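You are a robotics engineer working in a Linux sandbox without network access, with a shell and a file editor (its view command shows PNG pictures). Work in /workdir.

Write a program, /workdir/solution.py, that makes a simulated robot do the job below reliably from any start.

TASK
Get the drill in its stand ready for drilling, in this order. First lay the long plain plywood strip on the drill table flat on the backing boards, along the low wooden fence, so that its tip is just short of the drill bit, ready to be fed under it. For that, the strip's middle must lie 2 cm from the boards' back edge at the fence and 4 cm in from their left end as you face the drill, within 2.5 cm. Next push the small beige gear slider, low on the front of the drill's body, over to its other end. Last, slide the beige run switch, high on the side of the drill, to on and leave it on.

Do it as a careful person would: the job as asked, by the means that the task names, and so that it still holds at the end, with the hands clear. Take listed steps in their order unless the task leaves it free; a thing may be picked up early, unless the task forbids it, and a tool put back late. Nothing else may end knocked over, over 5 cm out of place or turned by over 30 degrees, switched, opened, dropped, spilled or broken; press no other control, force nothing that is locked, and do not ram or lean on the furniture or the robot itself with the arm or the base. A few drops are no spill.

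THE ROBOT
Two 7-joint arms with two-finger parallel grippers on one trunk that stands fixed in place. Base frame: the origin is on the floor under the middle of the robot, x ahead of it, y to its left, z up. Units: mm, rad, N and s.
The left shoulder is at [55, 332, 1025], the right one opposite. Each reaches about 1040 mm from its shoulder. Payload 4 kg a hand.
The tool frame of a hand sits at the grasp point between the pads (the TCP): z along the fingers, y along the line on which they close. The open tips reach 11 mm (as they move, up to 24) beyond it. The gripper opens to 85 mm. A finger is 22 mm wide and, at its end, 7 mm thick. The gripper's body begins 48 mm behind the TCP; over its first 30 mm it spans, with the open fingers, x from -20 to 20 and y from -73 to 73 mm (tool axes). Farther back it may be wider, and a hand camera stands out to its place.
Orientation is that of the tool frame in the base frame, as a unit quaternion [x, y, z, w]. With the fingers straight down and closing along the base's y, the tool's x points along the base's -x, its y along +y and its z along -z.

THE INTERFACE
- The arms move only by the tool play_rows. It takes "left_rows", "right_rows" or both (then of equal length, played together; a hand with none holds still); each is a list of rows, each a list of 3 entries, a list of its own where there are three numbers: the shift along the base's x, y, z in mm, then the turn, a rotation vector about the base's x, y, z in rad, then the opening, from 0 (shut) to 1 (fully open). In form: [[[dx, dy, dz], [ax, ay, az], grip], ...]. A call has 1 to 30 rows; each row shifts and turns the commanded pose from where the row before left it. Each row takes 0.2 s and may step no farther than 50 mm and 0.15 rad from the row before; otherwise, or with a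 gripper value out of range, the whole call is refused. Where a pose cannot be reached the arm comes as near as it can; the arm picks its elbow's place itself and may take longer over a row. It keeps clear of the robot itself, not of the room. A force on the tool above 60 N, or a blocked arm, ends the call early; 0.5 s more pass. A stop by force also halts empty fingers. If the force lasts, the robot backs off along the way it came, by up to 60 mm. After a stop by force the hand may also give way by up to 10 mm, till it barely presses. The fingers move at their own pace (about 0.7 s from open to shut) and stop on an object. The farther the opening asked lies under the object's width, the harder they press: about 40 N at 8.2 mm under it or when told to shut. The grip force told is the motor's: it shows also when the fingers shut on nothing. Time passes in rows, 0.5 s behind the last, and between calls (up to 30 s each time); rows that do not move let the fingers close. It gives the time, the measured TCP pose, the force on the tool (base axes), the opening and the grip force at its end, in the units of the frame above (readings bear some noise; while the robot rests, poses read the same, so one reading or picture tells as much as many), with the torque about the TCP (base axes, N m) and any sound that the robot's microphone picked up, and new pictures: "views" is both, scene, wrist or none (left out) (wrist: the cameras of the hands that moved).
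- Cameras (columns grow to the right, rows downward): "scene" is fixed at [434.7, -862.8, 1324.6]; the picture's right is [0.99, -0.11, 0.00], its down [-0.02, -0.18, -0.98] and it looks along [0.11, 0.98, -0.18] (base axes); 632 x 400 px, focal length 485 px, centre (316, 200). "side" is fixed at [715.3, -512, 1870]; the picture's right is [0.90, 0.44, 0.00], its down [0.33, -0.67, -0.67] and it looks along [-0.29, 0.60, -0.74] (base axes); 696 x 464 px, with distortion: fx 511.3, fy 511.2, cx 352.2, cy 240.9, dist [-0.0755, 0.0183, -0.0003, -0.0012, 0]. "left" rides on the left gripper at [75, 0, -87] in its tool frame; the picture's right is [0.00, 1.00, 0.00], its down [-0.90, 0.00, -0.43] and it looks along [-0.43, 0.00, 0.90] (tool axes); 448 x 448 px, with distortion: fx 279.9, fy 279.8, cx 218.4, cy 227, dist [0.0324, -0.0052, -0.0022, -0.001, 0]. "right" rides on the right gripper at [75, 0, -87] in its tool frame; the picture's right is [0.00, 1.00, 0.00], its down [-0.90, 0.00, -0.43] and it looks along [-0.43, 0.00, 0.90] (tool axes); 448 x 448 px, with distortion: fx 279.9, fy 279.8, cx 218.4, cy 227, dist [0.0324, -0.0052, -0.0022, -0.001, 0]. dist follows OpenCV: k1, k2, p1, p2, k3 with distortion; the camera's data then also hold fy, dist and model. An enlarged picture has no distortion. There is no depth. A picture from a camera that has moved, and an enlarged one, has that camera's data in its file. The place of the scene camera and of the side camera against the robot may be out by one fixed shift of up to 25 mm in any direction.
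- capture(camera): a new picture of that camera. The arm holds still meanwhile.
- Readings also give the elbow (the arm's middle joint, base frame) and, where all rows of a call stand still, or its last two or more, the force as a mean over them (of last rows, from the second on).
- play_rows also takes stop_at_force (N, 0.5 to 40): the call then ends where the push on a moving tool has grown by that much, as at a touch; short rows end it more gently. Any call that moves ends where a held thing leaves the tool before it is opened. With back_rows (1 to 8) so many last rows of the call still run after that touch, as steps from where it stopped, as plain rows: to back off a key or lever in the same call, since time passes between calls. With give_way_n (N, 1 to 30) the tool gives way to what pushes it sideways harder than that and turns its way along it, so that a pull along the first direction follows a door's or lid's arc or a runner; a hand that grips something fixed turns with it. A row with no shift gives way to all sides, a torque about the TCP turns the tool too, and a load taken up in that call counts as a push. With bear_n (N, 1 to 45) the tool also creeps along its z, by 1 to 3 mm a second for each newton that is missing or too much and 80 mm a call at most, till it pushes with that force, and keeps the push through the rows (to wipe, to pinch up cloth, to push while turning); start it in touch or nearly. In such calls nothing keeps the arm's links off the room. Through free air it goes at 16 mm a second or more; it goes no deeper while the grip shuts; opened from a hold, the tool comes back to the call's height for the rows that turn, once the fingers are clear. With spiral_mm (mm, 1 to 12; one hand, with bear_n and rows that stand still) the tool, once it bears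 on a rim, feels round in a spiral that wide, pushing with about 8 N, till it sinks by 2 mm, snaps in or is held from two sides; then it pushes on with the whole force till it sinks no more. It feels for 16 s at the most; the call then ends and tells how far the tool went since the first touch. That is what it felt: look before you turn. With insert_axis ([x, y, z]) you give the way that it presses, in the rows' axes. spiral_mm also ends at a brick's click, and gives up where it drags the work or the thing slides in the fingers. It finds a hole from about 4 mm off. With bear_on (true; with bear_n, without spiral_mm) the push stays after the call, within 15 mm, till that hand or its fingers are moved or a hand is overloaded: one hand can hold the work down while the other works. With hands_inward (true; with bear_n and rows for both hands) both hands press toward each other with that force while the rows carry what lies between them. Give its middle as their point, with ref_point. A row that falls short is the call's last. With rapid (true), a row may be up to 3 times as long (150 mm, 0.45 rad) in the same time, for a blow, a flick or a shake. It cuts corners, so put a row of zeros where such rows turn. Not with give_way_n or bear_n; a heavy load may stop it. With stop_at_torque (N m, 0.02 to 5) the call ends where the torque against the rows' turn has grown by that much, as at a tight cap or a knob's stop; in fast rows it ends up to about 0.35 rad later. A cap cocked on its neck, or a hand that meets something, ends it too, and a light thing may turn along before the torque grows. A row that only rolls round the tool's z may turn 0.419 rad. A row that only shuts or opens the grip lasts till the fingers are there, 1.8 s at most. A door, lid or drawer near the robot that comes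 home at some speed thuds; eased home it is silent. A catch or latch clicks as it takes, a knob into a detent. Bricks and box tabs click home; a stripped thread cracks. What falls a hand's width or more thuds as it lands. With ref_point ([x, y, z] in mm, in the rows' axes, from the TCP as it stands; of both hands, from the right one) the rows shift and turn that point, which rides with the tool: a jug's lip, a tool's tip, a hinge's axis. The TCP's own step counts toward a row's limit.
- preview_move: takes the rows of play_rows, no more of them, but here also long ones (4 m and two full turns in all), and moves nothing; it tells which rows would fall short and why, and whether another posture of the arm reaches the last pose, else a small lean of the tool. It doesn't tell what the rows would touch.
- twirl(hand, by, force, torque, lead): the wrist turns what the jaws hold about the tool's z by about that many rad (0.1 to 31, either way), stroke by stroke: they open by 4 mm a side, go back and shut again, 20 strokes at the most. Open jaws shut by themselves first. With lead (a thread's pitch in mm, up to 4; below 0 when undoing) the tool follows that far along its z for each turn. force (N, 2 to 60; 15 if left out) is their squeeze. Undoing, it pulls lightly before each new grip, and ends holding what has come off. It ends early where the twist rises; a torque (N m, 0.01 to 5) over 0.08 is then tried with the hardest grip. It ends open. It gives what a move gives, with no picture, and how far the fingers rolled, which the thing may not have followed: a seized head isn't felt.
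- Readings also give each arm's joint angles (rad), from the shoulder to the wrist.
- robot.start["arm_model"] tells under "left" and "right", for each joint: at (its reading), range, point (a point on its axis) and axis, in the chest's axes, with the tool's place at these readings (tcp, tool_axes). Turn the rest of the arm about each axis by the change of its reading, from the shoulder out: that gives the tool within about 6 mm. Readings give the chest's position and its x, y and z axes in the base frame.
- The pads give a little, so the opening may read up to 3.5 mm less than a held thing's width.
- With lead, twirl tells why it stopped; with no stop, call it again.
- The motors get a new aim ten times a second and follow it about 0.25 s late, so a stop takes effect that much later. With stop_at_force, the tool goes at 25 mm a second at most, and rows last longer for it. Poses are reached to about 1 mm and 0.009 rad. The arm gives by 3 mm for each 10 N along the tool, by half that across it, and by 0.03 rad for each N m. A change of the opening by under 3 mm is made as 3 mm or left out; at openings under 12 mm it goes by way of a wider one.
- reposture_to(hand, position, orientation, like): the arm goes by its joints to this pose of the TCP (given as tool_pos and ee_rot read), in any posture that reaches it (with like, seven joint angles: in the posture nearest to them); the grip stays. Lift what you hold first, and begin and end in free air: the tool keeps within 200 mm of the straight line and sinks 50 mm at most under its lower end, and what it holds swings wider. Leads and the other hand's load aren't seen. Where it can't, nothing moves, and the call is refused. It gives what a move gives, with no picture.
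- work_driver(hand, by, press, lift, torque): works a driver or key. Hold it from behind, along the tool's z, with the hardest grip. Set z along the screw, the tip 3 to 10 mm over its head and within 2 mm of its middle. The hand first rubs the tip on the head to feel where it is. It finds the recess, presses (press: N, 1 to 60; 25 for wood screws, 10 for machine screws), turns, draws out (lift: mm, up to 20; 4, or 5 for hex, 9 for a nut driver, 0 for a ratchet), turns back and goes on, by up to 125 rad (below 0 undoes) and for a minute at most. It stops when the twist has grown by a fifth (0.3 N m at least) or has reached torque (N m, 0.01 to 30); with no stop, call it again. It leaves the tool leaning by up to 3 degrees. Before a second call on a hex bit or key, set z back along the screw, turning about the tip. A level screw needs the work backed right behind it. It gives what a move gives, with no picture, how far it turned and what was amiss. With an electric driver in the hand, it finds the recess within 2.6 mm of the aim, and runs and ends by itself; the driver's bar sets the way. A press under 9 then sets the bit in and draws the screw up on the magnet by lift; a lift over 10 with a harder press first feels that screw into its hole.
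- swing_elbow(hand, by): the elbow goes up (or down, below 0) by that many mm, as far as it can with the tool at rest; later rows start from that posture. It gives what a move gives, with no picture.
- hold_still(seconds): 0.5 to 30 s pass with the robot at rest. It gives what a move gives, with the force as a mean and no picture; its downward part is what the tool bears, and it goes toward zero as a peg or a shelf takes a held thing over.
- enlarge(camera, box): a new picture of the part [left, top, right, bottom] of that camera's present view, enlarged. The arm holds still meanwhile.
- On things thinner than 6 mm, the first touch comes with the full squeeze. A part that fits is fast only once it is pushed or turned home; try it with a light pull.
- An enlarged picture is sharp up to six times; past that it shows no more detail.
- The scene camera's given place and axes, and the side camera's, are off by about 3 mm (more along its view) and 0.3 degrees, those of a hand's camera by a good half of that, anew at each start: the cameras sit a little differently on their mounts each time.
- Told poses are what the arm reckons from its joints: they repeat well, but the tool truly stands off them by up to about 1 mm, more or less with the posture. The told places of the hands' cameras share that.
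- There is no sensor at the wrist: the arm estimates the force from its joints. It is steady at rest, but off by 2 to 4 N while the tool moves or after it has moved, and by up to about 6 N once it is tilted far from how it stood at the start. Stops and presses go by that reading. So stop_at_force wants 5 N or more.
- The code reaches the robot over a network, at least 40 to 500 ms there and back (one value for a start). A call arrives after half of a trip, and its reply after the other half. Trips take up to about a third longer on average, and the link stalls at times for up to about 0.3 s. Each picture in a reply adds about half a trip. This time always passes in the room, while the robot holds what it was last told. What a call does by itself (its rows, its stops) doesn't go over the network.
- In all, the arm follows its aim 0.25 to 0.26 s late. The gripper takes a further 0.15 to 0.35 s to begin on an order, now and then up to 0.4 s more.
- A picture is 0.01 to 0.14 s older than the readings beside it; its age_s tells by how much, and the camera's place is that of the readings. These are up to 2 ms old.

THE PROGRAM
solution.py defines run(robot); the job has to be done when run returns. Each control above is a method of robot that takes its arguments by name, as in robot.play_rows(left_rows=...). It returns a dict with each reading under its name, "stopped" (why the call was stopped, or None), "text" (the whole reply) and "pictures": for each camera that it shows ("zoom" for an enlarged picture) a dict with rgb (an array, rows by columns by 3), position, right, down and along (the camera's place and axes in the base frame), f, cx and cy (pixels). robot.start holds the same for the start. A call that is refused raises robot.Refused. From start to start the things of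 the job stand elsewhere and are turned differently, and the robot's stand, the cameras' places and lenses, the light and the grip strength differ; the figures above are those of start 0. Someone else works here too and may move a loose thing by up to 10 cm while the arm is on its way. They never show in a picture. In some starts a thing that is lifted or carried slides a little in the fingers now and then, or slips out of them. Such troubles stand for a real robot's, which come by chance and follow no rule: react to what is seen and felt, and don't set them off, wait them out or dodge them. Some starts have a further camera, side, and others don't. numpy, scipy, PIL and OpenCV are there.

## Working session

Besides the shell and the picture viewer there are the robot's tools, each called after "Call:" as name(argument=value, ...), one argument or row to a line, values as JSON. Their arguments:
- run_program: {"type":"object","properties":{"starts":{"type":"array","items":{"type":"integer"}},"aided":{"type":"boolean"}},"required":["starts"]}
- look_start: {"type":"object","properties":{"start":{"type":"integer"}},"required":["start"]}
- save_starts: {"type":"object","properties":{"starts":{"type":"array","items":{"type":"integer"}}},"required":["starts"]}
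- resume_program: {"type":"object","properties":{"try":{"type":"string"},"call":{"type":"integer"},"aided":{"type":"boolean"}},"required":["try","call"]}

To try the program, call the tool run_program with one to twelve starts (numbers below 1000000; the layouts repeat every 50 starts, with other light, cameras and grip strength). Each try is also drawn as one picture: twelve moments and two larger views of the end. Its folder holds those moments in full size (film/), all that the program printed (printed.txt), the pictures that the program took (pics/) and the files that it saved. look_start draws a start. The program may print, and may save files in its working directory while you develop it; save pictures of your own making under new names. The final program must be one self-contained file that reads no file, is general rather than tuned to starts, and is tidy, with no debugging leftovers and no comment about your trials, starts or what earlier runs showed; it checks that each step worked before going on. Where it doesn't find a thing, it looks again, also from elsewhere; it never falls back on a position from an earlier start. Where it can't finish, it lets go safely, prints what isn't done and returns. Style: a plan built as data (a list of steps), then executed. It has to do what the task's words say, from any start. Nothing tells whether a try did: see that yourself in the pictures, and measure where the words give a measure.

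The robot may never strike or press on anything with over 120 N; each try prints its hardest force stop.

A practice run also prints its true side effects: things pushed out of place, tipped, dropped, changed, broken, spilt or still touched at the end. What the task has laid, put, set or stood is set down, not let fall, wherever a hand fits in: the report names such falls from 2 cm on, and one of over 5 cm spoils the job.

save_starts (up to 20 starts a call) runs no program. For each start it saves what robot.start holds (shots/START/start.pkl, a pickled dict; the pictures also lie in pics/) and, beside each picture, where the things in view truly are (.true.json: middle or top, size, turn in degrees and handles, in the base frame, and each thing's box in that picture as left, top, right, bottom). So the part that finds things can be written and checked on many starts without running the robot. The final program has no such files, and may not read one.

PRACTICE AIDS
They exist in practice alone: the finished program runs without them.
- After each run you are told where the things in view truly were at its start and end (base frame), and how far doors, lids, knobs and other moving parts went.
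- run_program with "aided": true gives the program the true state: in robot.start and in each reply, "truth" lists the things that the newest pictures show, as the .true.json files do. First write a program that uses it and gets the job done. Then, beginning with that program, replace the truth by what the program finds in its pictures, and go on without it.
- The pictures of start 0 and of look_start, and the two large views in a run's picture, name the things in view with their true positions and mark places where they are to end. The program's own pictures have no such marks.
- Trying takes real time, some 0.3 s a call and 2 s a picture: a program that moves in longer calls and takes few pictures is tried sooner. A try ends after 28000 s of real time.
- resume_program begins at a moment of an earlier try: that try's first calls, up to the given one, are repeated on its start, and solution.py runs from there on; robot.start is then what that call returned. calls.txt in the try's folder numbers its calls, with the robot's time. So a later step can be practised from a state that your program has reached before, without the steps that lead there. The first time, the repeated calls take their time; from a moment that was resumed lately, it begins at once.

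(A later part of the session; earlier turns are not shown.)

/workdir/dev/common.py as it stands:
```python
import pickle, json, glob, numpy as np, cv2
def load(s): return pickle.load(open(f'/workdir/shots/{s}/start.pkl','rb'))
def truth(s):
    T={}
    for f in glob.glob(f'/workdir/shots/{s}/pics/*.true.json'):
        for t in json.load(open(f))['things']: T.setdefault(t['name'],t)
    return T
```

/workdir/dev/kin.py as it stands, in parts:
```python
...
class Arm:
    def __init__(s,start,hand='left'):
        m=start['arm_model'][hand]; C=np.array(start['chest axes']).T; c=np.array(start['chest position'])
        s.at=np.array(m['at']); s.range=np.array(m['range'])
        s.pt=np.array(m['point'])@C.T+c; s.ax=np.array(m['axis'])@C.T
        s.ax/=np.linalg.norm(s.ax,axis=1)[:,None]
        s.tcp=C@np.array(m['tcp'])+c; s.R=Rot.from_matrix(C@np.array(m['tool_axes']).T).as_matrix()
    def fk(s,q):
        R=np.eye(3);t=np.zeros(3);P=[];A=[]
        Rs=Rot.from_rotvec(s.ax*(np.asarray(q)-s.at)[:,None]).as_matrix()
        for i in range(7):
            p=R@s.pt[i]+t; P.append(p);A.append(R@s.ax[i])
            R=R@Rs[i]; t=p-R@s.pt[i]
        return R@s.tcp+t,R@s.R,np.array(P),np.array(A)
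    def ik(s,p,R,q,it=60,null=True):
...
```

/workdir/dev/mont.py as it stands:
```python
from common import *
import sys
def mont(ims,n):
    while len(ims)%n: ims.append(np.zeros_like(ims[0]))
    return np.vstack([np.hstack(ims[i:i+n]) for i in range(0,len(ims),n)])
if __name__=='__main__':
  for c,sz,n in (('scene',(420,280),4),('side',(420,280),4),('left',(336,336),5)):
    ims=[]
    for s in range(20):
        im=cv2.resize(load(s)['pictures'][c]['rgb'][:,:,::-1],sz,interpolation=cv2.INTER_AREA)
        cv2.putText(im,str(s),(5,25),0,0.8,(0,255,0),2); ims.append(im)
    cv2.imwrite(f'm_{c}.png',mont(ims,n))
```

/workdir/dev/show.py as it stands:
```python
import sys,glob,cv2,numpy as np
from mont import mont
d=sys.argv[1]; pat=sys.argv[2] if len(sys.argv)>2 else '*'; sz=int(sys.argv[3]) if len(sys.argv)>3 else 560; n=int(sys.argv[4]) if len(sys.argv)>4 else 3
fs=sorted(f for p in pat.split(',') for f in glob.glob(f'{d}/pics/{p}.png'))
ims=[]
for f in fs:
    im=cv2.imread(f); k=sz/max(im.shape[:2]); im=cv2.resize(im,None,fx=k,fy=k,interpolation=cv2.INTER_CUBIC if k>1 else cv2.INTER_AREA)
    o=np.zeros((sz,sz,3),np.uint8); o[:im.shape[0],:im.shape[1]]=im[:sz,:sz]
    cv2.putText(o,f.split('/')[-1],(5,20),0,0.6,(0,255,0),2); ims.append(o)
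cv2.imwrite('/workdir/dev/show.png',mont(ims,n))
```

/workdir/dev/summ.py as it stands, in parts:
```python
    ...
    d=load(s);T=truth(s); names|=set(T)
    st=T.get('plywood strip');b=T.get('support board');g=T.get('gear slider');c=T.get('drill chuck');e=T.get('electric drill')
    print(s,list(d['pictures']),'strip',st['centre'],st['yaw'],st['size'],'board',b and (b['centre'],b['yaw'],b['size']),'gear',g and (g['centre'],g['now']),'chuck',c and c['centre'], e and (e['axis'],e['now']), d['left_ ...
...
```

View /workdir/dev/show.png

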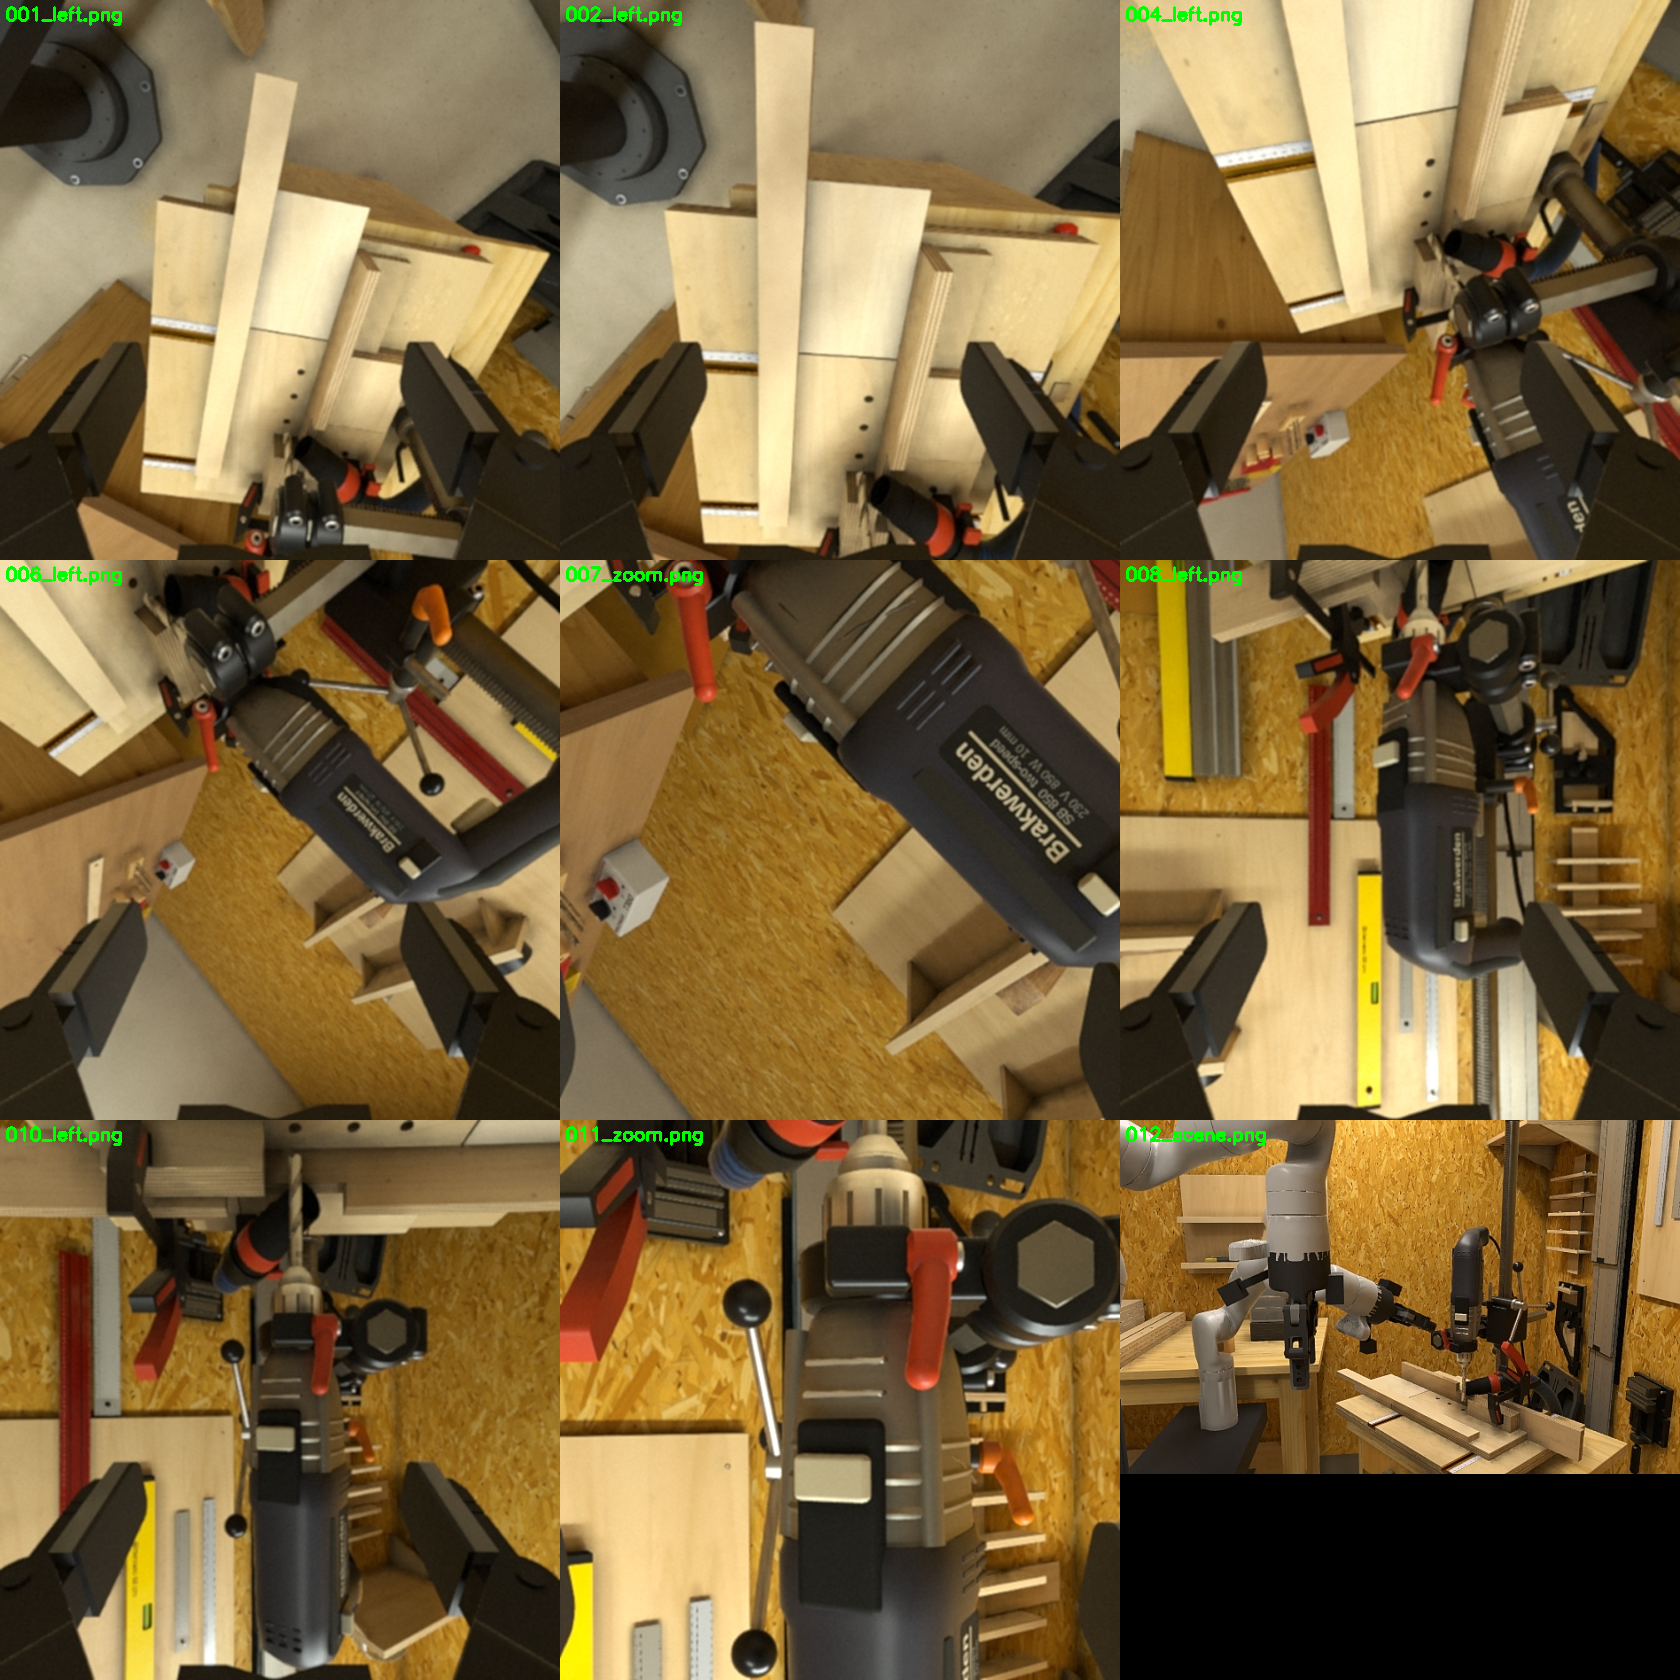

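```bash
cd /workdir/dev; cat >> common.py <<'E'
from scipy.spatial.transform import Rotation as Rot
def loadpic(f):
    p=json.load(open(f.replace('.png','.json'))); p={k:(np.array(v) if isinstance(v,list) else v) for k,v in p.items()}
    p['rgb']=cv2.imread(f)[:,:,::-1].copy(); return p
def project(p,X):
    d=np.asarray(X,float)-p['position']; z=d@p['along']; x=d@p['right']/z; y=d@p['down']/z
    if p.get('dist') is not None:
        k1,k2,p1,p2,k3=p['dist']; r=x*x+y*y; g=1+r*(k1+r*(k2+r*k3))
        x,y=x*g+2*p1*x*y+p2*(r+2*x*x),y*g+p1*(r+2*y*y)+2*p2*x*y
    return np.stack([p['cx']+p['f']*x,p['cy']+p.get('fy',p['f'])*y],-1)
def ray(p,uv):
    K=np.array([[p['f'],0,p['cx']],[0,p.get('fy',p['f']),p['cy']],[0,0,1.]])
    n=cv2.undistortPoints(np.array(uv,float).reshape(-1,1,2),K,np.array(p.get('dist',[0]*5),float)).reshape(-1,2)
    d=n[:,:1]*p['right']+n[:,1:]*p['down']+p['along']; return d/np.linalg.norm(d,axis=1)[:,None]
def station(s):
    b=truth(s%50 if s%50<40 else 0)['support board']; S=Rot.from_rotvec([0,0,np.radians(b['yaw'])]).as_matrix()
    return S,np.array([*b['centre'][:2],0])-S@[-232.2,-47.2,0]
def tostation(p,S,o):
    q=dict(p); q['position']=S.T@(p['position']-o)
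    for k in('right','down','along'): q[k]=S.T@p[k]
    return q
def rect(p,O,a,b,ra,rb,res):
    A,B=np.meshgrid(np.arange(*ra,res),np.arange(*rb,res)[::-1])
    X=np.array(O)+A[...,None]*np.array(a)+B[...,None]*np.array(b)
    uv=project(p,X).astype(np.float32)
    return cv2.remap(p['rgb'],uv[...,0],uv[...,1],cv2.INTER_CUBIC)
def grid(im,ra,rb,res,step,col=(0,255,255)):
    im=im[:,:,::-1].copy(); H=im.shape[0]
    for a in np.arange(np.ceil(ra[0]/step)*step,ra[1],step):
        x=int(round((a-ra[0])/res)); cv2.putText(im,'%g'%a,(x+2,12),0,0.4,(0,255,0),1)
        for b in np.arange(np.ceil(rb[0]/step)*step,rb[1],step):
            y=H-1-int(round((b-rb[0])/res)); cv2.drawMarker(im,(x,y),(255,0,0),cv2.MARKER_CROSS,7,1)
    for b in np.arange(np.ceil(rb[0]/step)*step,rb[1],step):
        y=H-1-int(round((b-rb[0])/res)); cv2.putText(im,'%g'%b,(2,y-2),0,0.4,(0,255,0),1)
    return im
E
python3 - <<'E'
from common import *
S,o=station(0)
ims=[]
ra=(-450,300);rb=(-250,250)
for f in ('../runs/003_start0/pics/002_left.png','../runs/003_start0/pics/004_left.png'):
    p=tostation(loadpic(f),S,o); print(p['position'])
    ims.append(grid(rect(p,[0,0,843],[1,0,0],[0,1,0],ra,rb,0.75),ra,rb,0.75,50))
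a=np.vstack(ims); ims=[]
for s,c in ((1,'side'),(2,'side')):
    p=tostation(load(s)['pictures'][c],*station(s))
    ims.append(grid(rect(p,[0,0,843],[1,0,0],[0,1,0],ra,rb,0.75),ra,rb,0.75,50))
cv2.imwrite('a.png',np.hstack([a,np.vstack(ims)]))
E
```

```text
[-368.64507429  -65.06957475 1138.5       ]
[-328.05389605 -130.53931012 1137.7       ]
```

View /workdir/dev/a.png

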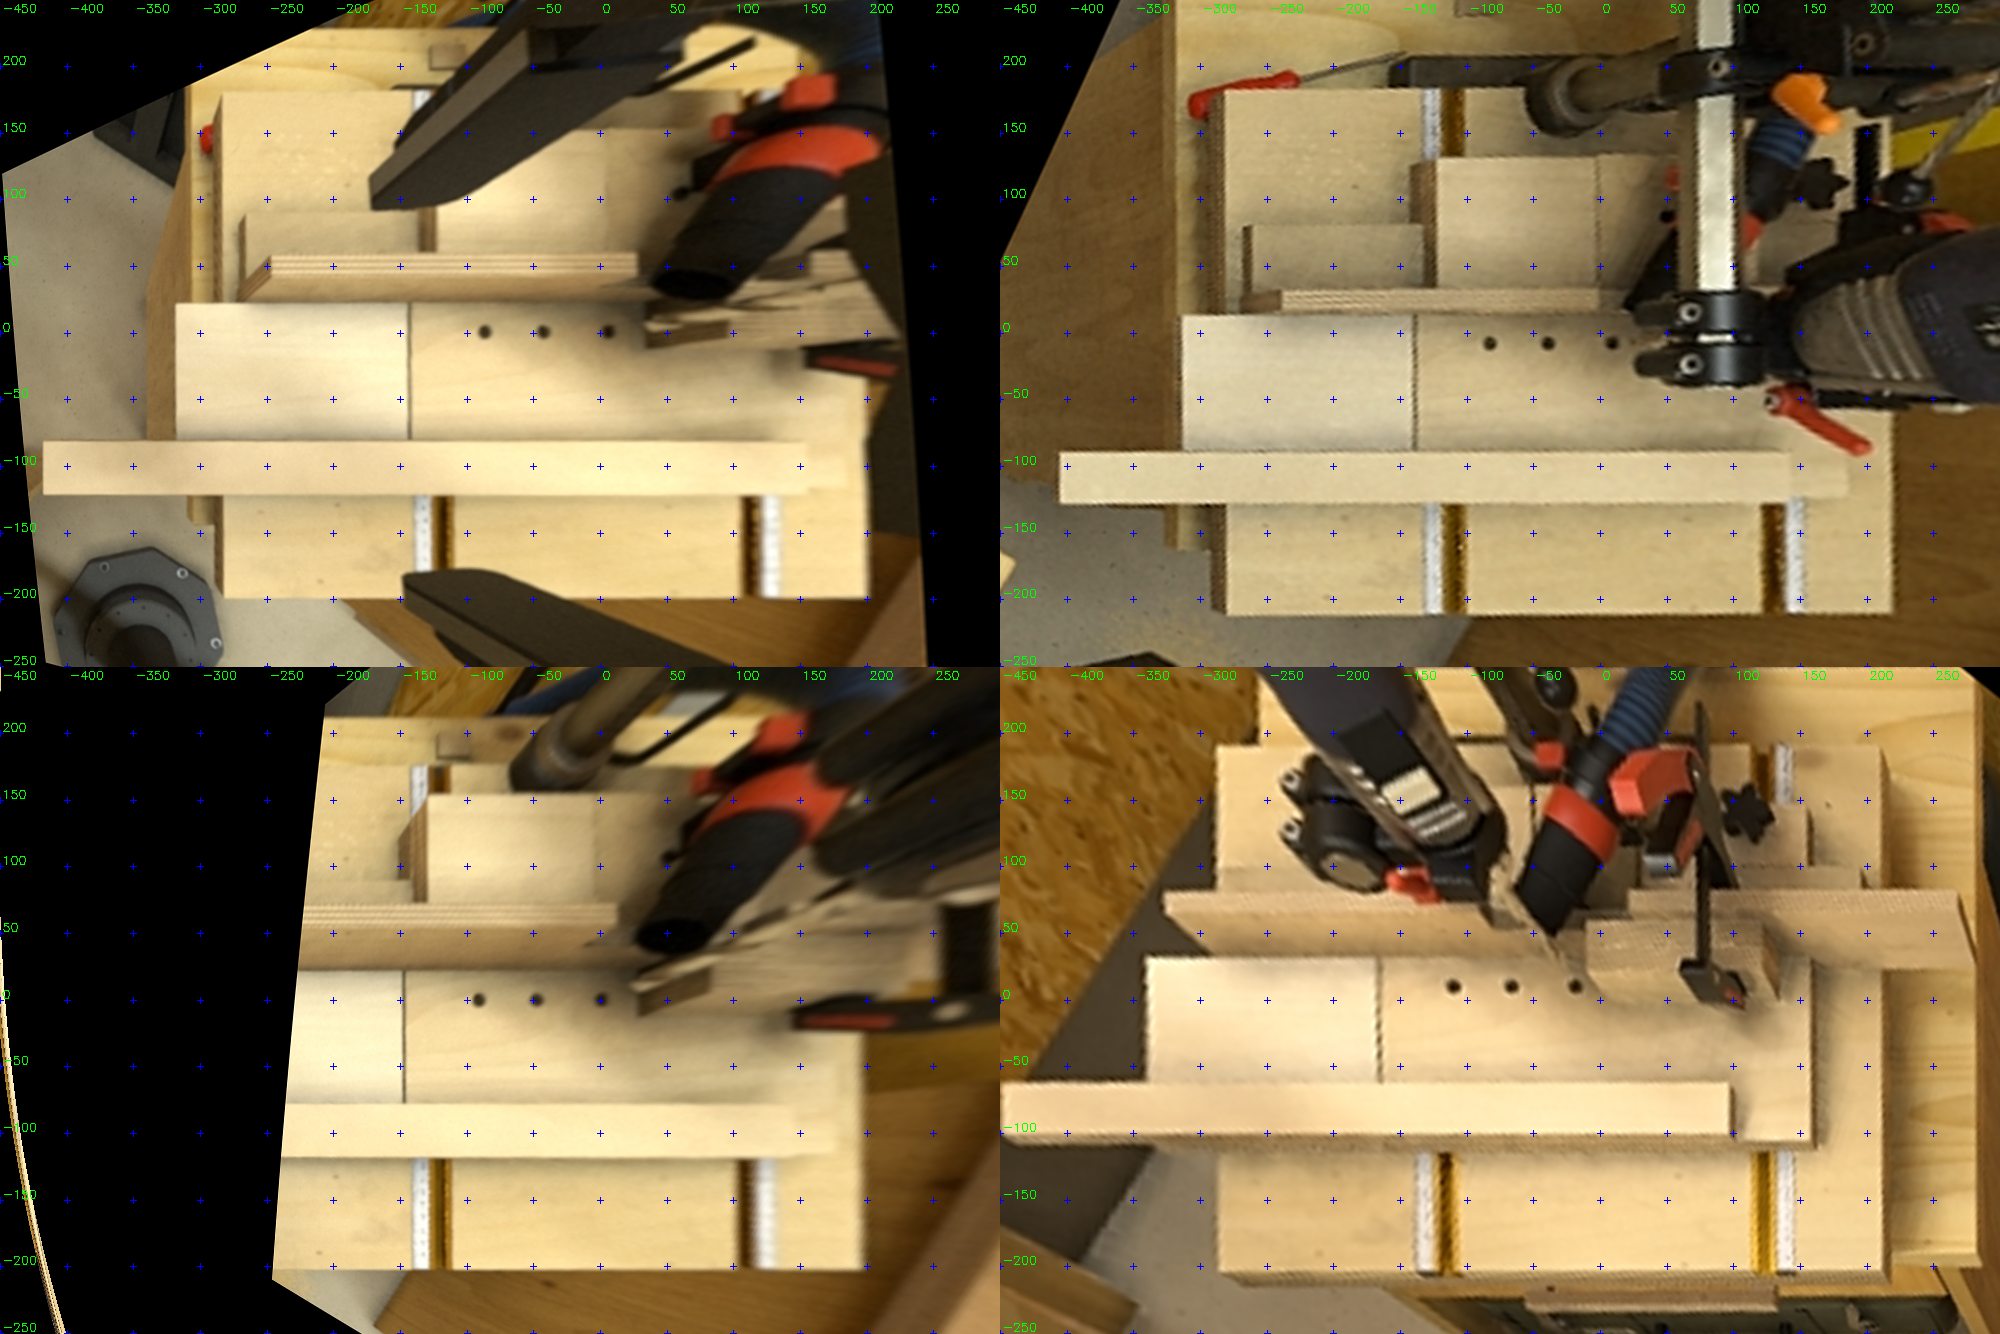

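```bash
cd /workdir/dev; cat > man.py <<'E'
from common import *
from kin import Arm
def unit(v): v=np.array(v,float); return v/np.linalg.norm(v)
def frame(z,xhint):
    z=unit(z); x=unit(np.array(xhint)-z*np.dot(xhint,z)); return np.c_[x,np.cross(z,x),z]
rng=np.random.default_rng(0)
def sols(arm,p,R,n=40):
    out=[]
    for k in range(n):
        q=rng.uniform(arm.range[:,0],arm.range[:,1])*0.9; q[3]=1.5; q[1]=abs(q[1])*0.5; q[5]=abs(q[5])
        q=arm.ik(p,R,q)
        if q is not None: out.append(q)
    return out
def margin(arm,q): return np.minimum(q-arm.range[:,0],arm.range[:,1]-q)
if __name__=='__main__':
  n1=np.array([0.437,-0.899,0]); n2=np.array([-0.899,-0.437,0]); Z=np.array([0,0,1.])
  poses={'look':([-290,-50,1050],[0,0,-1],[-1,0,0]),'pick':([-157,-99,860],[0,0,-1],[-1,0,0]),'place':([-290,0,860],[0,0,-1],[-1,0,0]),
   'lookF':([-290,-50,1050],[0,0,-1],[1,0,0]),'pickF':([-157,-99,860],[0,0,-1],[1,0,0]),'placeF':([-290,0,860],[0,0,-1],[1,0,0]),
   'gear0':([20,-50,1080],[0,1,0],[0,0,-1]),'gear0U':([20,-50,1080],[0,1,0],[0,0,1]),'gearN':([20,-50,1080],-n1,[0,0,-1]),
   'gearL':([20,-50,1080],[0,1,0],[-1,0,0]),'gearR':([20,-50,1080],[0,1,0],[1,0,0]),
   'sw':([-45,-30,1236],-n2-0.5*n1,[0,0,-1]),'swU':([-45,-30,1236],-n2-0.5*n1,[0,0,1]),'swN':([-45,-30,1236],-n2-0.5*Z,[0,0,-1])}
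  for s in (0,8,12,1):
    arm=Arm(load(s)); S,o=station(s); print('start',s,'shoulder',(S.T@(arm.pt[1]-o)).round())
    for k,(p,z,x) in poses.items():
        Q=sols(arm,o+S@np.array(p),S@frame(z,x),30)
        Q=[q for q in Q if q[1]>0 and q[5]>0]
        Q.sort(key=lambda q:-margin(arm,q).min())
        print(k,len(Q),*[f"\n     m{margin(arm,q).min():.2f} {q.round(2)} el{(S.T@(arm.fk(q)[2][3]-o)).round()}" for q in Q[:2]])
E
time python3 man.py
```

```text
start 0 shoulder [-536. -436. 1025.]
look 13 
     m0.66 [ 0.02  0.35  0.05  1.41 -0.02  1.38 -2.11] el[-455. -311. 1420.] 
     m0.66 [-0.04  0.35 -0.03  1.41  0.01  1.38 -2.14] el[-462. -306. 1420.]
pick 23 
     m0.94 [ 0.57  0.68  0.5   1.59 -0.37  0.96 -2.1 ] el[-292. -318. 1350.] 
     m0.94 [ 0.6   0.69  0.55  1.6  -0.41  0.98 -2.06] el[-285. -324. 1347.]
place 19 
     m0.92 [ 0.01  0.63  0.12  1.61 -0.09  0.91 -2.  ] el[-399. -222. 1363.] 
     m0.92 [ 0.02  0.63  0.14  1.61 -0.1   0.91 -1.99] el[-396. -224. 1363.]
lookF 21 
     m0.65 [-0.33  0.39 -0.48  1.4   0.18  1.39  0.85] el[-499. -278. 1414.] 
     m0.59 [-0.59  0.5  -0.94  1.39  0.4   1.45  0.65] el[-542. -235. 1396.]
pickF 21 
     m0.97 [-0.15  0.77 -0.72  1.56  0.57  1.03  0.27] el[-419. -166. 1329.] 
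     m0.96 [-0.05  0.71 -0.52  1.57  0.41  0.97  0.4 ] el[-400. -194. 1345.]
placeF 18 
     m0.95 [-0.5   0.76 -0.73  1.58  0.57  1.02  0.59] el[-517. -146. 1331.] 
     m0.95 [-0.47  0.74 -0.67  1.59  0.52  1.    0.63] el[-508. -152. 1337.]
gear0 19 
     m1.08 [1.34 1.06 0.94 1.45 1.08 0.9  0.96] el[-182. -551. 1227.] 
     m1.01 [1.25 0.98 0.73 1.45 1.25 1.03 0.88] el[-189. -515. 1255.]
gear0U 19 
     m0.97 [ 1.4   1.14  1.11  1.45  0.9   0.79 -2.09] el[-175. -577. 1196.] 
     m0.85 [ 1.32  1.04  0.9   1.45  1.11  0.92 -2.2 ] el[-183. -545. 1233.]
gearN 19 
     m0.51 [1.12 1.35 1.16 0.68 0.46 1.53 1.5 ] el[-122. -474. 1110.] 
     m0.46 [1.07 1.29 0.88 0.67 0.72 1.59 1.41] el[-127. -455. 1136.]
gearL 23 
     m0.66 [0.97 0.88 0.2  1.43 1.56 1.36 2.39] el[-206. -420. 1290.] 
     m0.66 [1.05 0.9  0.34 1.44 1.48 1.27 2.4 ] el[-202. -446. 1285.]
gearR 23 
     m1.08 [ 1.3   1.02  0.85  1.45  1.16  0.96 -0.65] el[-185. -536. 1240.] 
     m1.08 [ 1.33  1.05  0.91  1.45  1.1   0.92 -0.63] el[-183. -546. 1231.]
sw 13 
     m0.53 [-0.43  0.83 -1.6   2.    2.48  1.41  1.3 ] el[-501. -129. 1314.] 
     m0.53 [-0.42  0.92 -1.69  2.    2.51  1.49  1.4 ] el[-493. -105. 1285.]
swU 14 
     m0.53 [-0.31  0.43 -1.08  2.01  2.43  1.05 -2.27] el[-495. -268. 1410.] 
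     m0.52 [-0.21  0.36 -0.91  2.01  2.44  0.98 -2.36] el[-487. -297. 1420.]
swN 18 
     m0.90 [-0.01  0.15 -0.16  1.63 -0.89  0.45 -2.09] el[-502. -377. 1441.] 
     m0.88 [ 0.46  0.15  0.4   1.65 -1.05  0.52 -1.98] el[-480. -396. 1441.]
start 8 shoulder [-560. -481. 1025.]
look 20 
     m0.60 [-0.1   0.48 -0.14  1.22  0.06  1.44 -2.18] el[-474. -302. 1399.] 
     m0.60 [-0.12  0.48 -0.18  1.22  0.08  1.45 -2.2 ] el[-478. -299. 1398.]
pick 20 
     m0.97 [ 0.52  0.78  0.51  1.4  -0.4   1.07 -2.09] el[-298. -335. 1323.] 
     m0.93 [ 0.48  0.76  0.44  1.4  -0.35  1.05 -2.13] el[-306. -327. 1327.]
place 22 
     m1.03 [ 0.03  0.73  0.17  1.41 -0.13  1.01 -1.98] el[-402. -241. 1337.] 
     m0.97 [ 0.24  0.77  0.55  1.42 -0.43  1.07 -1.75] el[-346. -268. 1323.]
lookF 23 
     m0.59 [-0.15  0.49 -0.23  1.22  0.11  1.45  0.93] el[-483. -296. 1398.] 
     m0.58 [-0.25  0.51 -0.41  1.22  0.2   1.46  0.86] el[-500. -282. 1394.]
pickF 24 
     m1.02 [ 0.36  0.74  0.22  1.39 -0.17  1.02  0.88] el[-332. -302. 1334.] 
     m1.01 [ 0.09  0.76 -0.27  1.38  0.21  1.03  0.59] el[-384. -245. 1331.]
placeF 22 
     m1.03 [-0.19  0.75 -0.22  1.4   0.18  1.01  0.92] el[-456. -210. 1335.] 
     m0.99 [-0.32  0.78 -0.46  1.39  0.37  1.05  0.78] el[-489. -188. 1324.]
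gear0 19 
     m1.11 [1.21 1.09 0.89 1.3  1.08 0.91 1.01] el[-191. -549. 1216.] 
     m1.10 [1.22 1.1  0.91 1.3  1.06 0.89 1.02] el[-190. -552. 1213.]
gear0U 17 
     m0.94 [ 1.33  1.26  1.27  1.31  0.62  0.7  -1.88] el[-175. -597. 1148.] 
     m0.82 [ 0.98  0.96  0.36  1.29  1.48  1.21 -2.24] el[-213. -464. 1264.]
gearN 19 
     m0.22 [ 0.92  1.51  1.87  0.25 -0.26  1.7   1.71] el[-141. -429. 1045.] 
     m0.21 [ 0.91  1.49  1.67  0.25 -0.06  1.7   1.68] el[-141. -429. 1054.]
gearL 18 
     m0.58 [0.82 0.94 0.05 1.28 1.66 1.39 2.48] el[-224. -411. 1271.] 
     m0.57 [ 0.77  0.95 -0.04  1.28  1.72  1.44  2.48] el[-227. -395. 1271.]
gearR 17 
     m1.05 [ 1.26  1.15  1.03  1.3   0.93  0.82 -0.49] el[-185. -569. 1193.] 
     m0.92 [ 1.06  0.99  0.53  1.29  1.37  1.12 -0.65] el[-206. -492. 1254.]
sw 18 
     m0.61 [ 1.19  1.4   2.19  1.93 -2.41  1.05 -2.15] el[-148. -542. 1092.] 
     m0.57 [-0.18  0.45 -0.85  1.88  2.48  0.93  0.82] el[-496. -307. 1406.]
swU 14 
     m0.61 [ 1.21  1.37  2.16  1.93 -2.41  1.03  1.03] el[-152. -548. 1102.] 
     m0.58 [-0.34  0.6  -1.17  1.87  2.48  1.06 -2.12] el[-513. -248. 1376.]
swN 22 
     m1.03 [ 0.39  0.27  0.38  1.5  -1.08  0.58 -1.98] el[-469. -406. 1430.] 
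     m1.02 [ 0.58  0.29  0.65  1.51 -1.19  0.66 -1.93] el[-448. -420. 1427.]
start 12 shoulder [-513. -499. 1025.]
look 19 
     m0.59 [-0.27  0.5  -0.27  1.21  0.13  1.45 -2.13] el[-462. -311. 1395.] 
     m0.58 [ 0.13  0.49  0.42  1.23 -0.19  1.46 -1.88] el[-392. -345. 1395.]
pick 17 
     m0.97 [ 0.49  0.77  0.61  1.45 -0.47  1.07 -1.94] el[-261. -353. 1323.] 
     m0.96 [ 0.34  0.73  0.33  1.44 -0.26  1.02 -2.1 ] el[-297. -326. 1337.]
place 19 
     m1.03 [-0.17  0.74 -0.03  1.38  0.03  1.02 -2.01] el[-410. -239. 1335.] 
     m1.01 [-0.2   0.75 -0.08  1.38  0.07  1.02 -2.04] el[-418. -235. 1334.]
lookF 22 
     m0.59 [-0.22  0.49 -0.19  1.21  0.09  1.45  1.04] el[-454. -316. 1397.] 
     m0.58 [-0.37  0.52 -0.46  1.2   0.23  1.47  0.94] el[-481. -298. 1391.]
pickF 24 
     m1.04 [ 0.24  0.72  0.16  1.43 -0.12  1.    0.94] el[-318. -308. 1341.] 
     m1.04 [ 0.27  0.72  0.21  1.43 -0.16  1.    0.97] el[-312. -313. 1340.]
placeF 27 
     m1.03 [-0.18  0.74 -0.04  1.38  0.03  1.02  1.12] el[-412. -238. 1335.] 
     m1.02 [-0.1   0.74  0.1   1.39 -0.08  1.02  1.21] el[-391. -247. 1335.]
gear0 22 
     m1.08 [1.12 0.98 0.72 1.45 1.36 0.94 0.82] el[-168. -539. 1257.] 
     m1.04 [1.29 1.16 1.15 1.46 0.96 0.66 1.  ] el[-143. -605. 1189.]
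gear0U 23 
     m0.93 [ 1.33  1.27  1.34  1.46  0.65  0.54 -1.93] el[-133. -627. 1144.] 
     m0.90 [ 1.34  1.3   1.38  1.46  0.56  0.52 -1.87] el[-131. -630. 1133.]
gearN 15 
     m0.64 [1.03 1.39 1.3  0.68 0.33 1.41 1.54] el[-102. -508. 1095.] 
     m0.61 [1.01 1.35 1.13 0.68 0.5  1.43 1.48] el[-106. -501. 1114.]
gearL 22 
     m0.69 [0.94 0.9  0.37 1.44 1.57 1.17 2.36] el[-187. -477. 1285.] 
     m0.69 [1.   0.92 0.48 1.45 1.5  1.1  2.37] el[-181. -498. 1278.]
gearR 20 
     m1.07 [ 1.24  1.09  1.01  1.46  1.12  0.75 -0.66] el[-151. -585. 1216.] 
     m1.06 [ 1.09  0.96  0.66  1.45  1.4   0.98 -0.76] el[-171. -529. 1263.]
sw 18 
     m0.55 [ 0.99  1.52  2.36  1.98 -2.5   1.32 -2.27] el[ -97. -483. 1043.] 
     m0.55 [ 1.08  1.39  2.21  1.98 -2.47  1.2  -2.09] el[-102. -523. 1094.]
swU 22 
     m0.55 [ 0.97  1.53  2.38  1.98 -2.5   1.34  0.84] el[ -97. -477. 1037.] 
     m0.55 [ 1.06  1.43  2.25  1.98 -2.48  1.24  1.  ] el[-100. -514. 1080.]
swN 19 
     m1.03 [ 0.16  0.26  0.23  1.5  -1.1   0.65 -1.9 ] el[-448. -419. 1432.] 
     m1.02 [ 0.49  0.29  0.68  1.52 -1.25  0.76 -1.83] el[-413. -437. 1427.]
start 1 shoulder [-346. -411. 1025.]
look 11 
     m0.73 [-0.68  0.16  0.61  1.7  -0.09  1.32 -1.62] el[-313. -353. 1440.] 
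     m0.57 [-0.12  0.49  1.63  1.71 -0.49  1.48 -1.13] el[-162. -335. 1392.]
pick 15 
     m0.51 [-1.2   0.47 -0.53  2.02  0.35  0.74 -2.48] el[-328. -225. 1401.] 
     m0.49 [-0.58  0.41  0.31  2.05 -0.19  0.71 -1.93] el[-235. -287. 1409.]
place 20 
     m0.67 [-1.78  0.66 -0.85  1.86  0.62  0.91 -2.3 ] el[-461. -183. 1360.] 
     m0.65 [-1.39  0.51 -0.24  1.88  0.16  0.78 -1.87] el[-362. -209. 1393.]
lookF 19 
     m0.73 [-1.25  0.15 -0.06  1.68  0.01  1.31  1.39] el[-350. -348. 1440.] 
     m0.73 [-1.42  0.16 -0.27  1.67  0.05  1.31  1.35] el[-362. -345. 1440.]
pickF 15 
     m0.52 [-1.64  1.06 -1.55  2.01  1.11  1.34 -0.1 ] el[-463.  -65. 1235.] 
     m0.52 [-1.54  0.69 -1.09  2.01  0.78  0.93  0.24] el[-406. -154. 1353.]
placeF 16 
     m0.68 [-1.98  1.03 -1.43  1.85  1.08  1.31  0.44] el[-568. -126. 1245.] 
     m0.68 [-1.96  0.93 -1.3   1.86  0.98  1.19  0.52] el[-547. -142. 1282.]
gear0 17 
     m0.44 [ 0.05  0.62 -0.02  2.09  1.7   1.52  0.42] el[-110. -368. 1366.] 
     m0.44 [0.07 0.62 0.   2.09 1.7  1.51 0.42] el[-109. -372. 1366.]
gear0U 18 
     m0.41 [ 0.83  1.76  2.02  2.12 -1.3   0.49 -0.18] el[  -8. -639.  939.] 
     m0.41 [ 0.91  1.26  1.53  2.12  1.08  0.26 -2.42] el[ -36. -661. 1148.]
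gearN 20 
     m0.90 [0.63 1.08 1.1  1.63 0.76 1.11 1.07] el[  -8. -558. 1220.] 
     m0.90 [0.65 1.1  1.15 1.63 0.71 1.09 1.11] el[  -6. -565. 1209.]
gearL 17 
     m0.44 [ 0.03  0.63 -0.05  2.09  1.71  1.54  2.  ] el[-111. -363. 1366.] 
     m0.44 [0.1  0.62 0.05 2.09 1.69 1.48 1.99] el[-108. -381. 1366.]
gearR 18 
     m0.44 [-0.01  0.63 -0.11  2.09  1.72  1.57 -1.14] el[-112. -353. 1365.] 
     m0.43 [ 0.2   0.63  0.19  2.1   1.67  1.41 -1.16] el[-105. -405. 1365.]
sw 12 
     m0.14 [-2.05  0.62 -1.99  2.4   2.45  1.1   1.06] el[-515. -235. 1370.] 
     m0.13 [-1.69  1.02 -2.18  2.4   2.35  1.57  1.51] el[-480.  -81. 1250.]
swU 11 
     m0.14 [-2.07  0.6  -1.98  2.4   2.47  1.08 -2.11] el[-514. -244. 1375.] 
     m0.13 [-2.54  0.26 -2.05  2.4   2.82  0.78 -2.68] el[-452. -387. 1433.]
swN 11 
     m0.62 [ 0.58  0.34  2.16  1.91 -1.41  1.37 -1.52] el[-210. -451. 1419.] 
     m0.38 [ 0.31  0.54  2.16  1.91 -1.55  1.66 -1.5 ] el[-131. -420. 1383.]
real	0m3.698s
user	0m3.843s
sys	0m0.028s
```

```bash
cd /workdir/dev; cat > explib.py <<'E'
import numpy as np, sys
sys.path.insert(0,'/workdir/dev')
from kin import Arm
from scipy.spatial.transform import Rotation as Rot
def unit(v): v=np.array(v,float); return v/np.linalg.norm(v)
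def frame(z,xhint):
    z=unit(z); x=unit(np.array(xhint)-z*np.dot(xhint,z)); return np.c_[x,np.cross(z,x),z]
n1=np.array([0.437,-0.899,0]); n2=np.array([-0.899,-0.437,0]); Z=np.array([0,0,1.])
class H:
    def __init__(s,robot,start):
        import common
        s.r=robot; s.last=robot.start; s.g=1.0; s.S,s.o=common.station(start); s.arm=Arm(common.load(start))
    def pose(s): return s.S.T@(np.array(s.last['left_tool_pos'])-s.o),s.S.T@Rot.from_quat(s.last['left_ee_rot']).as_matrix()
    def rep(s,tag,p,R):
        p1,R1=s.pose(); L=s.last
        print(tag,np.round(p,1),'err',np.round(p1-p,1),np.round(Rot.from_matrix(R@R1.T).magnitude(),3),L['stopped'],L['left_joint angles'],'F',np.round(s.S.T@L['left_contact_force'],1),'w',L['left_gripper_width'],'t',L['clock'])
        for l in L['text'].split('\n'):
            if not l.startswith(('left_','right_','chest','clock','left joints')): print('   >',l)
    def go(s,p,R=None,g=None,step=35,**kw):
        p0,R0=s.pose(); g=s.g if g is None else g; s.g=g; R=R0 if R is None else R
        d=s.S@(np.array(p)-p0); w=s.S@Rot.from_matrix(R@R0.T).as_rotvec()
        n=int(max(1,np.ceil(np.linalg.norm(d)/step),np.ceil(np.linalg.norm(w)/0.12)))
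        s.last=s.r.play_rows(left_rows=[[(d/n).tolist(),(w/n).tolist(),g]]*n,**kw); s.rep('go',p,R)
        return s.last
    def repost(s,p,R,q0):
        P=s.o+s.S@np.array(p,float); q=s.arm.ik(P,s.S@R,q0)
        s.last=s.r.reposture_to(hand='left',position=P.tolist(),orientation=Rot.from_matrix(s.S@R).as_quat().tolist(),like=q.tolist()); print('like',q.round(2)); s.rep('repost',p,R)
    def look(s,target,dirn,dist,xh,zoom=3,**kw):
        # camera on a line through target along dirn
        C=frame(dirn,xh)  # x = camera up
        cam=np.c_[[0.902,0,0.432],[0,1,0],[-0.432,0,0.902]]
        R=C@cam.T; p=np.array(target)-unit(dirn)*dist-R@[75,0,-87]
        s.go(p,R,views='wrist',**kw)
        if zoom:
            h=int(224/zoom); s.r.enlarge(camera='left',box=[218-h,227-h,218+h,227+h])
E
cat > /workdir/solution.py <<'E'
import sys; sys.path.insert(0,'/workdir/dev')
from explib import *
def run(robot):
    h=H(robot,0)
    D=frame([0,0,-1],[-1,0,0])
    h.repost([-330,-60,1100],D,[0,.4,0,1.4,0,1.4,-2.1]); robot.capture(camera='left')
    h.go([-280,-40,1000],D,views='wrist')
    h.go([-280,-40,930],D,views='wrist')
    h.go([-280,-60,1150],D)
    sw=[-37,-10,1236]; gs=[18.2,-38,1091]
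    h.look(sw,-n2,220,-Z)
    h.look(sw,-n2-0.5*Z,220,-Z)
    h.look(sw,-n2-1.0*n1,220,-Z)
    h.look(sw,-0.15*n2-1.0*n1,220,-Z)
    h.look(gs,-n1,220,-Z)
    h.look(gs,-n1-0.5*Z,220,-Z)
    h.look(gs,-n1-n2,220,-Z)
    h.look(gs,-0.2*n1-n2,280,-Z)
E
```

```text
(no output)
```

Call:
run_program(
  starts=[0],
  aided=true,
)

```text
start 0: the program ran to its end; ended at 42 s after 21 calls; force stops 0; side effects: none; picture: runs/004_start0/film.png
truly, at the start (base frame, mm): plywood strip middle [550.0, 190.0, 850.0], turned -57.0 degrees; support board middle [547.0, 289.0, 834.0], turned -57.0 degrees; gear slider middle [691.0, 84.0, 1091.0], slid to -0.0 (shut 0.0, open 22.0); electric drill middle [739.0, 163.0, 1120.0], slid to -0.0 (shut 0.0, open 48.0); orange clamp lever middle [772.0, 257.0, 1104.0], turned to -0.0 degrees (shut 0.0, open 80.0); chuck sleeve middle [713.0, 120.0, 990.0], turned to 0.0 degrees (shut 0.0, open 180.0); drill chuck middle [713.0, 120.0, 981.0], turned to 0.0 degrees (shut 0.0, open 360.0); clear case lid middle [138.0, 696.0, 1015.0], turned to 0.0 degrees (shut 0.0, open 120.0)
truly, at the end (base frame, mm): plywood strip middle [550.0, 190.0, 850.0], turned -57.0 degrees; support board middle [547.0, 289.0, 834.0], turned -57.0 degrees; gear slider middle [691.0, 84.0, 1091.0], slid to -0.0 (shut 0.0, open 22.0); drill run switch middle [685.0, 146.0, 1236.0], slid to 0.0 (shut 0.0, open 16.0); electric drill middle [739.0, 163.0, 1120.0], slid to -0.0 (shut 0.0, open 48.0); chuck sleeve middle [713.0, 120.0, 990.0], turned to 0.0 degrees (shut 0.0, open 180.0); drill chuck middle [713.0, 120.0, 981.0], turned to 0.0 degrees (shut 0.0, open 360.0); drill trigger middle [748.0, 179.0, 1243.0],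 slid to -0.0 (shut 0.0, open 7.0); orange clamp lever middle [772.0, 257.0, 1104.0], turned to -0.0 degrees (shut 0.0, open 80.0); drill bit middle [713.0, 120.0, 920.0], turned -90.0 degrees; clamp trigger middle [811.0, 39.0, 999.0], turned to -0.0 degrees (shut 0.0, open 14.0); backing board middle [682.0, 83.0, 834.0], turned -57.0 degrees; feed lever middle [876.0, 159.0, 1098.0], turned to -0.0 degrees (shut 0.0, open 100.0); bar clamp middle [821.0, 45.0, 898.0], turned -57.0 degrees; drill carriage middle [859.0, 245.0, 1035.0], slid to -0.0 (shut 0.0, open 27.0); clamp jaw middle [823.0, 47.0, 934.0], slid to 50.2 (shut 0.0, open 100.0)
truly, parts that move: gear slider slides from 0 (shut) to 22 (open) mm: -0 at the start, -0 to -0 on the way, -0 at the end; electric drill slides from 0 (shut) to 48 (open) mm: -0 at the start, -0 to -0 on the way, -0 at the end; orange clamp lever turns from 0 (shut) to 80 (open) degrees: -0 at the start, -0 to -0 on the way, -0 at the end; chuck sleeve turns from 0 (shut) to 180 (open) degrees: 0 at the start, 0 to 0 on the way, 0 at the end; drill chuck turns from 0 (shut) to 360 (open) degrees: 0 at the start, 0 to 0 on the way, 0 at the end; clear case lid turns from 0 (shut) to 120 (open) degrees: 0 at the start, 0 to 0 on the way, 0 at the end; drill carriage slides from 0 (shut) to 27 (open) mm: -0 at the start, -0 to -0 on the way, -0 at the end; boom crank turns from 0 (shut) to 280 (open) degrees: -0 at the start, -0 to -0 on the way, -0 at the end
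like [-0.07  0.27  0.02  1.37 -0.01  1.5  -2.06]
repost [-330  -60 1100] err [ 0.  -0.6 -0.3] 0.004 None [-0.073, 0.265, 0.016, 1.375, -0.009, 1.501, -2.058] F [ 0.1 -0.8 -0.2] w 85.3 t 13.7
go [-280  -40 1000] err [0.6 0.5 0.4] 0.007 None [0.002, 0.417, 0.012, 1.475, 0.0, 1.253, -2.138] F [-0.3 -0.6 -0.1] w 85.3 t 15.5
go [-280  -40  930] err [-0.6 -0.2 -0.2] 0.004 None [0.005, 0.48, 0.019, 1.62, -0.007, 1.038, -2.131] F [-0.2  1.   0.8] w 85.3 t 17.0
go [-280  -60 1150] err [-0.2  0.6 -0.3] 0.006 None [0.04, 0.333, 0.047, 1.121, -0.021, 1.686, -2.145] F [ 1.5 -0.3  0.9] w 85.3 t 19.9
go [-135.1  -57.7 1266.1] err [ 0.5 -0.8 -0.3] 0.004 None [-0.051, -0.045, 0.007, 1.763, -1.014, 0.644, -1.941] F [ 0.2  0.8 -0.6] w 85.3 t 23.0
go [-112.7  -46.8 1311.7] err [-1.3 -0.   1.1] 0.005 None [0.086, 0.246, -0.035, 0.92, -0.25, 1.367, -2.745] F [ 0.7  1.  -0.4] w 85.3 t 26.0
go [ -72.7 -113.1 1266.1] err [1.2 0.3 0.2] 0.008 None [1.496, 1.166, 2.429, 1.58, -1.248, 1.239, -2.936] F [0.1 0.4 0. ] w 85.3 t 32.5
go [  -4.4 -114.1 1266.1] err [-56.2   0.8  -0.4] 0.529 None [1.258, 1.346, 2.717, 1.463, -1.445, 1.587, -3.063] F [0.3 0.6 0.6] w 85.3 t 34.5
   > left hand out of reach, approached as far as the arm can: row 2 (row 2: joint 7 at its end (1 is at the shoulder); short by 11.0 mm and 0.105 rad)
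go [  65.9 -136.1 1121.1] err [-125.1   22.8  142. ] 0.68 None [1.216, 1.368, 2.77, 1.457, -1.496, 1.649, -3.063] F [-0.5  0.5  0.1] w 85.3 t 35.9
   > left hand out of reach, approached as far as the arm can: row 1 (row 1: joint 7 at its end (1 is at the shoulder); short by 30.0 mm and 0.105 rad)
go [  55.  -113.7 1166.7] err [-114.2    0.2   96.3] 0.817 None [1.216, 1.368, 2.77, 1.459, -1.496, 1.649, -3.063] F [-0.6  0.5  0.2] w 85.3 t 37.4
   > left hand out of reach, approached as far as the arm can: row 1 (row 1: joint 7 at its end (1 is at the shoulder); short by 21.0 mm and 0.122 rad)
go [ -17.5 -141.1 1121.1] err [-1.2 -0.  -0.1] 0.007 None [1.391, 1.639, 2.576, 1.756, -1.562, 1.447, -3.046] F [0.1 0.8 0.7] w 85.3 t 39.5
go [-116.5 -140.3 1121.1] err [0.6 0.3 0.3] 0.008 None [1.244, 1.29, 2.475, 2.283, -1.894, 1.859, -1.881] F [ 0.2 -0.1 -1.2] w 85.3 t 41.9
```

```bash
cd /workdir/dev; ls ../runs/004_start0/pics/*.png | xargs -n1 basename | tr '\n' ' '; python3 show.py ../runs/004_start0 '00[1-9]*,01*,02*' 448 4
```

```text
000_left.png 000_right.png 000_scene.png 000_side.png 003_left.png 004_left.png 005_left.png 008_left.png 009_zoom.png 010_left.png 012_zoom.png 013_left.png 015_zoom.png 016_left.png 017_zoom.png 018_left.png 019_zoom.png 020_left.png 021_zoom.png 023_left.png 024_zoom.png 025_left.png 026_zoom.png 
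```

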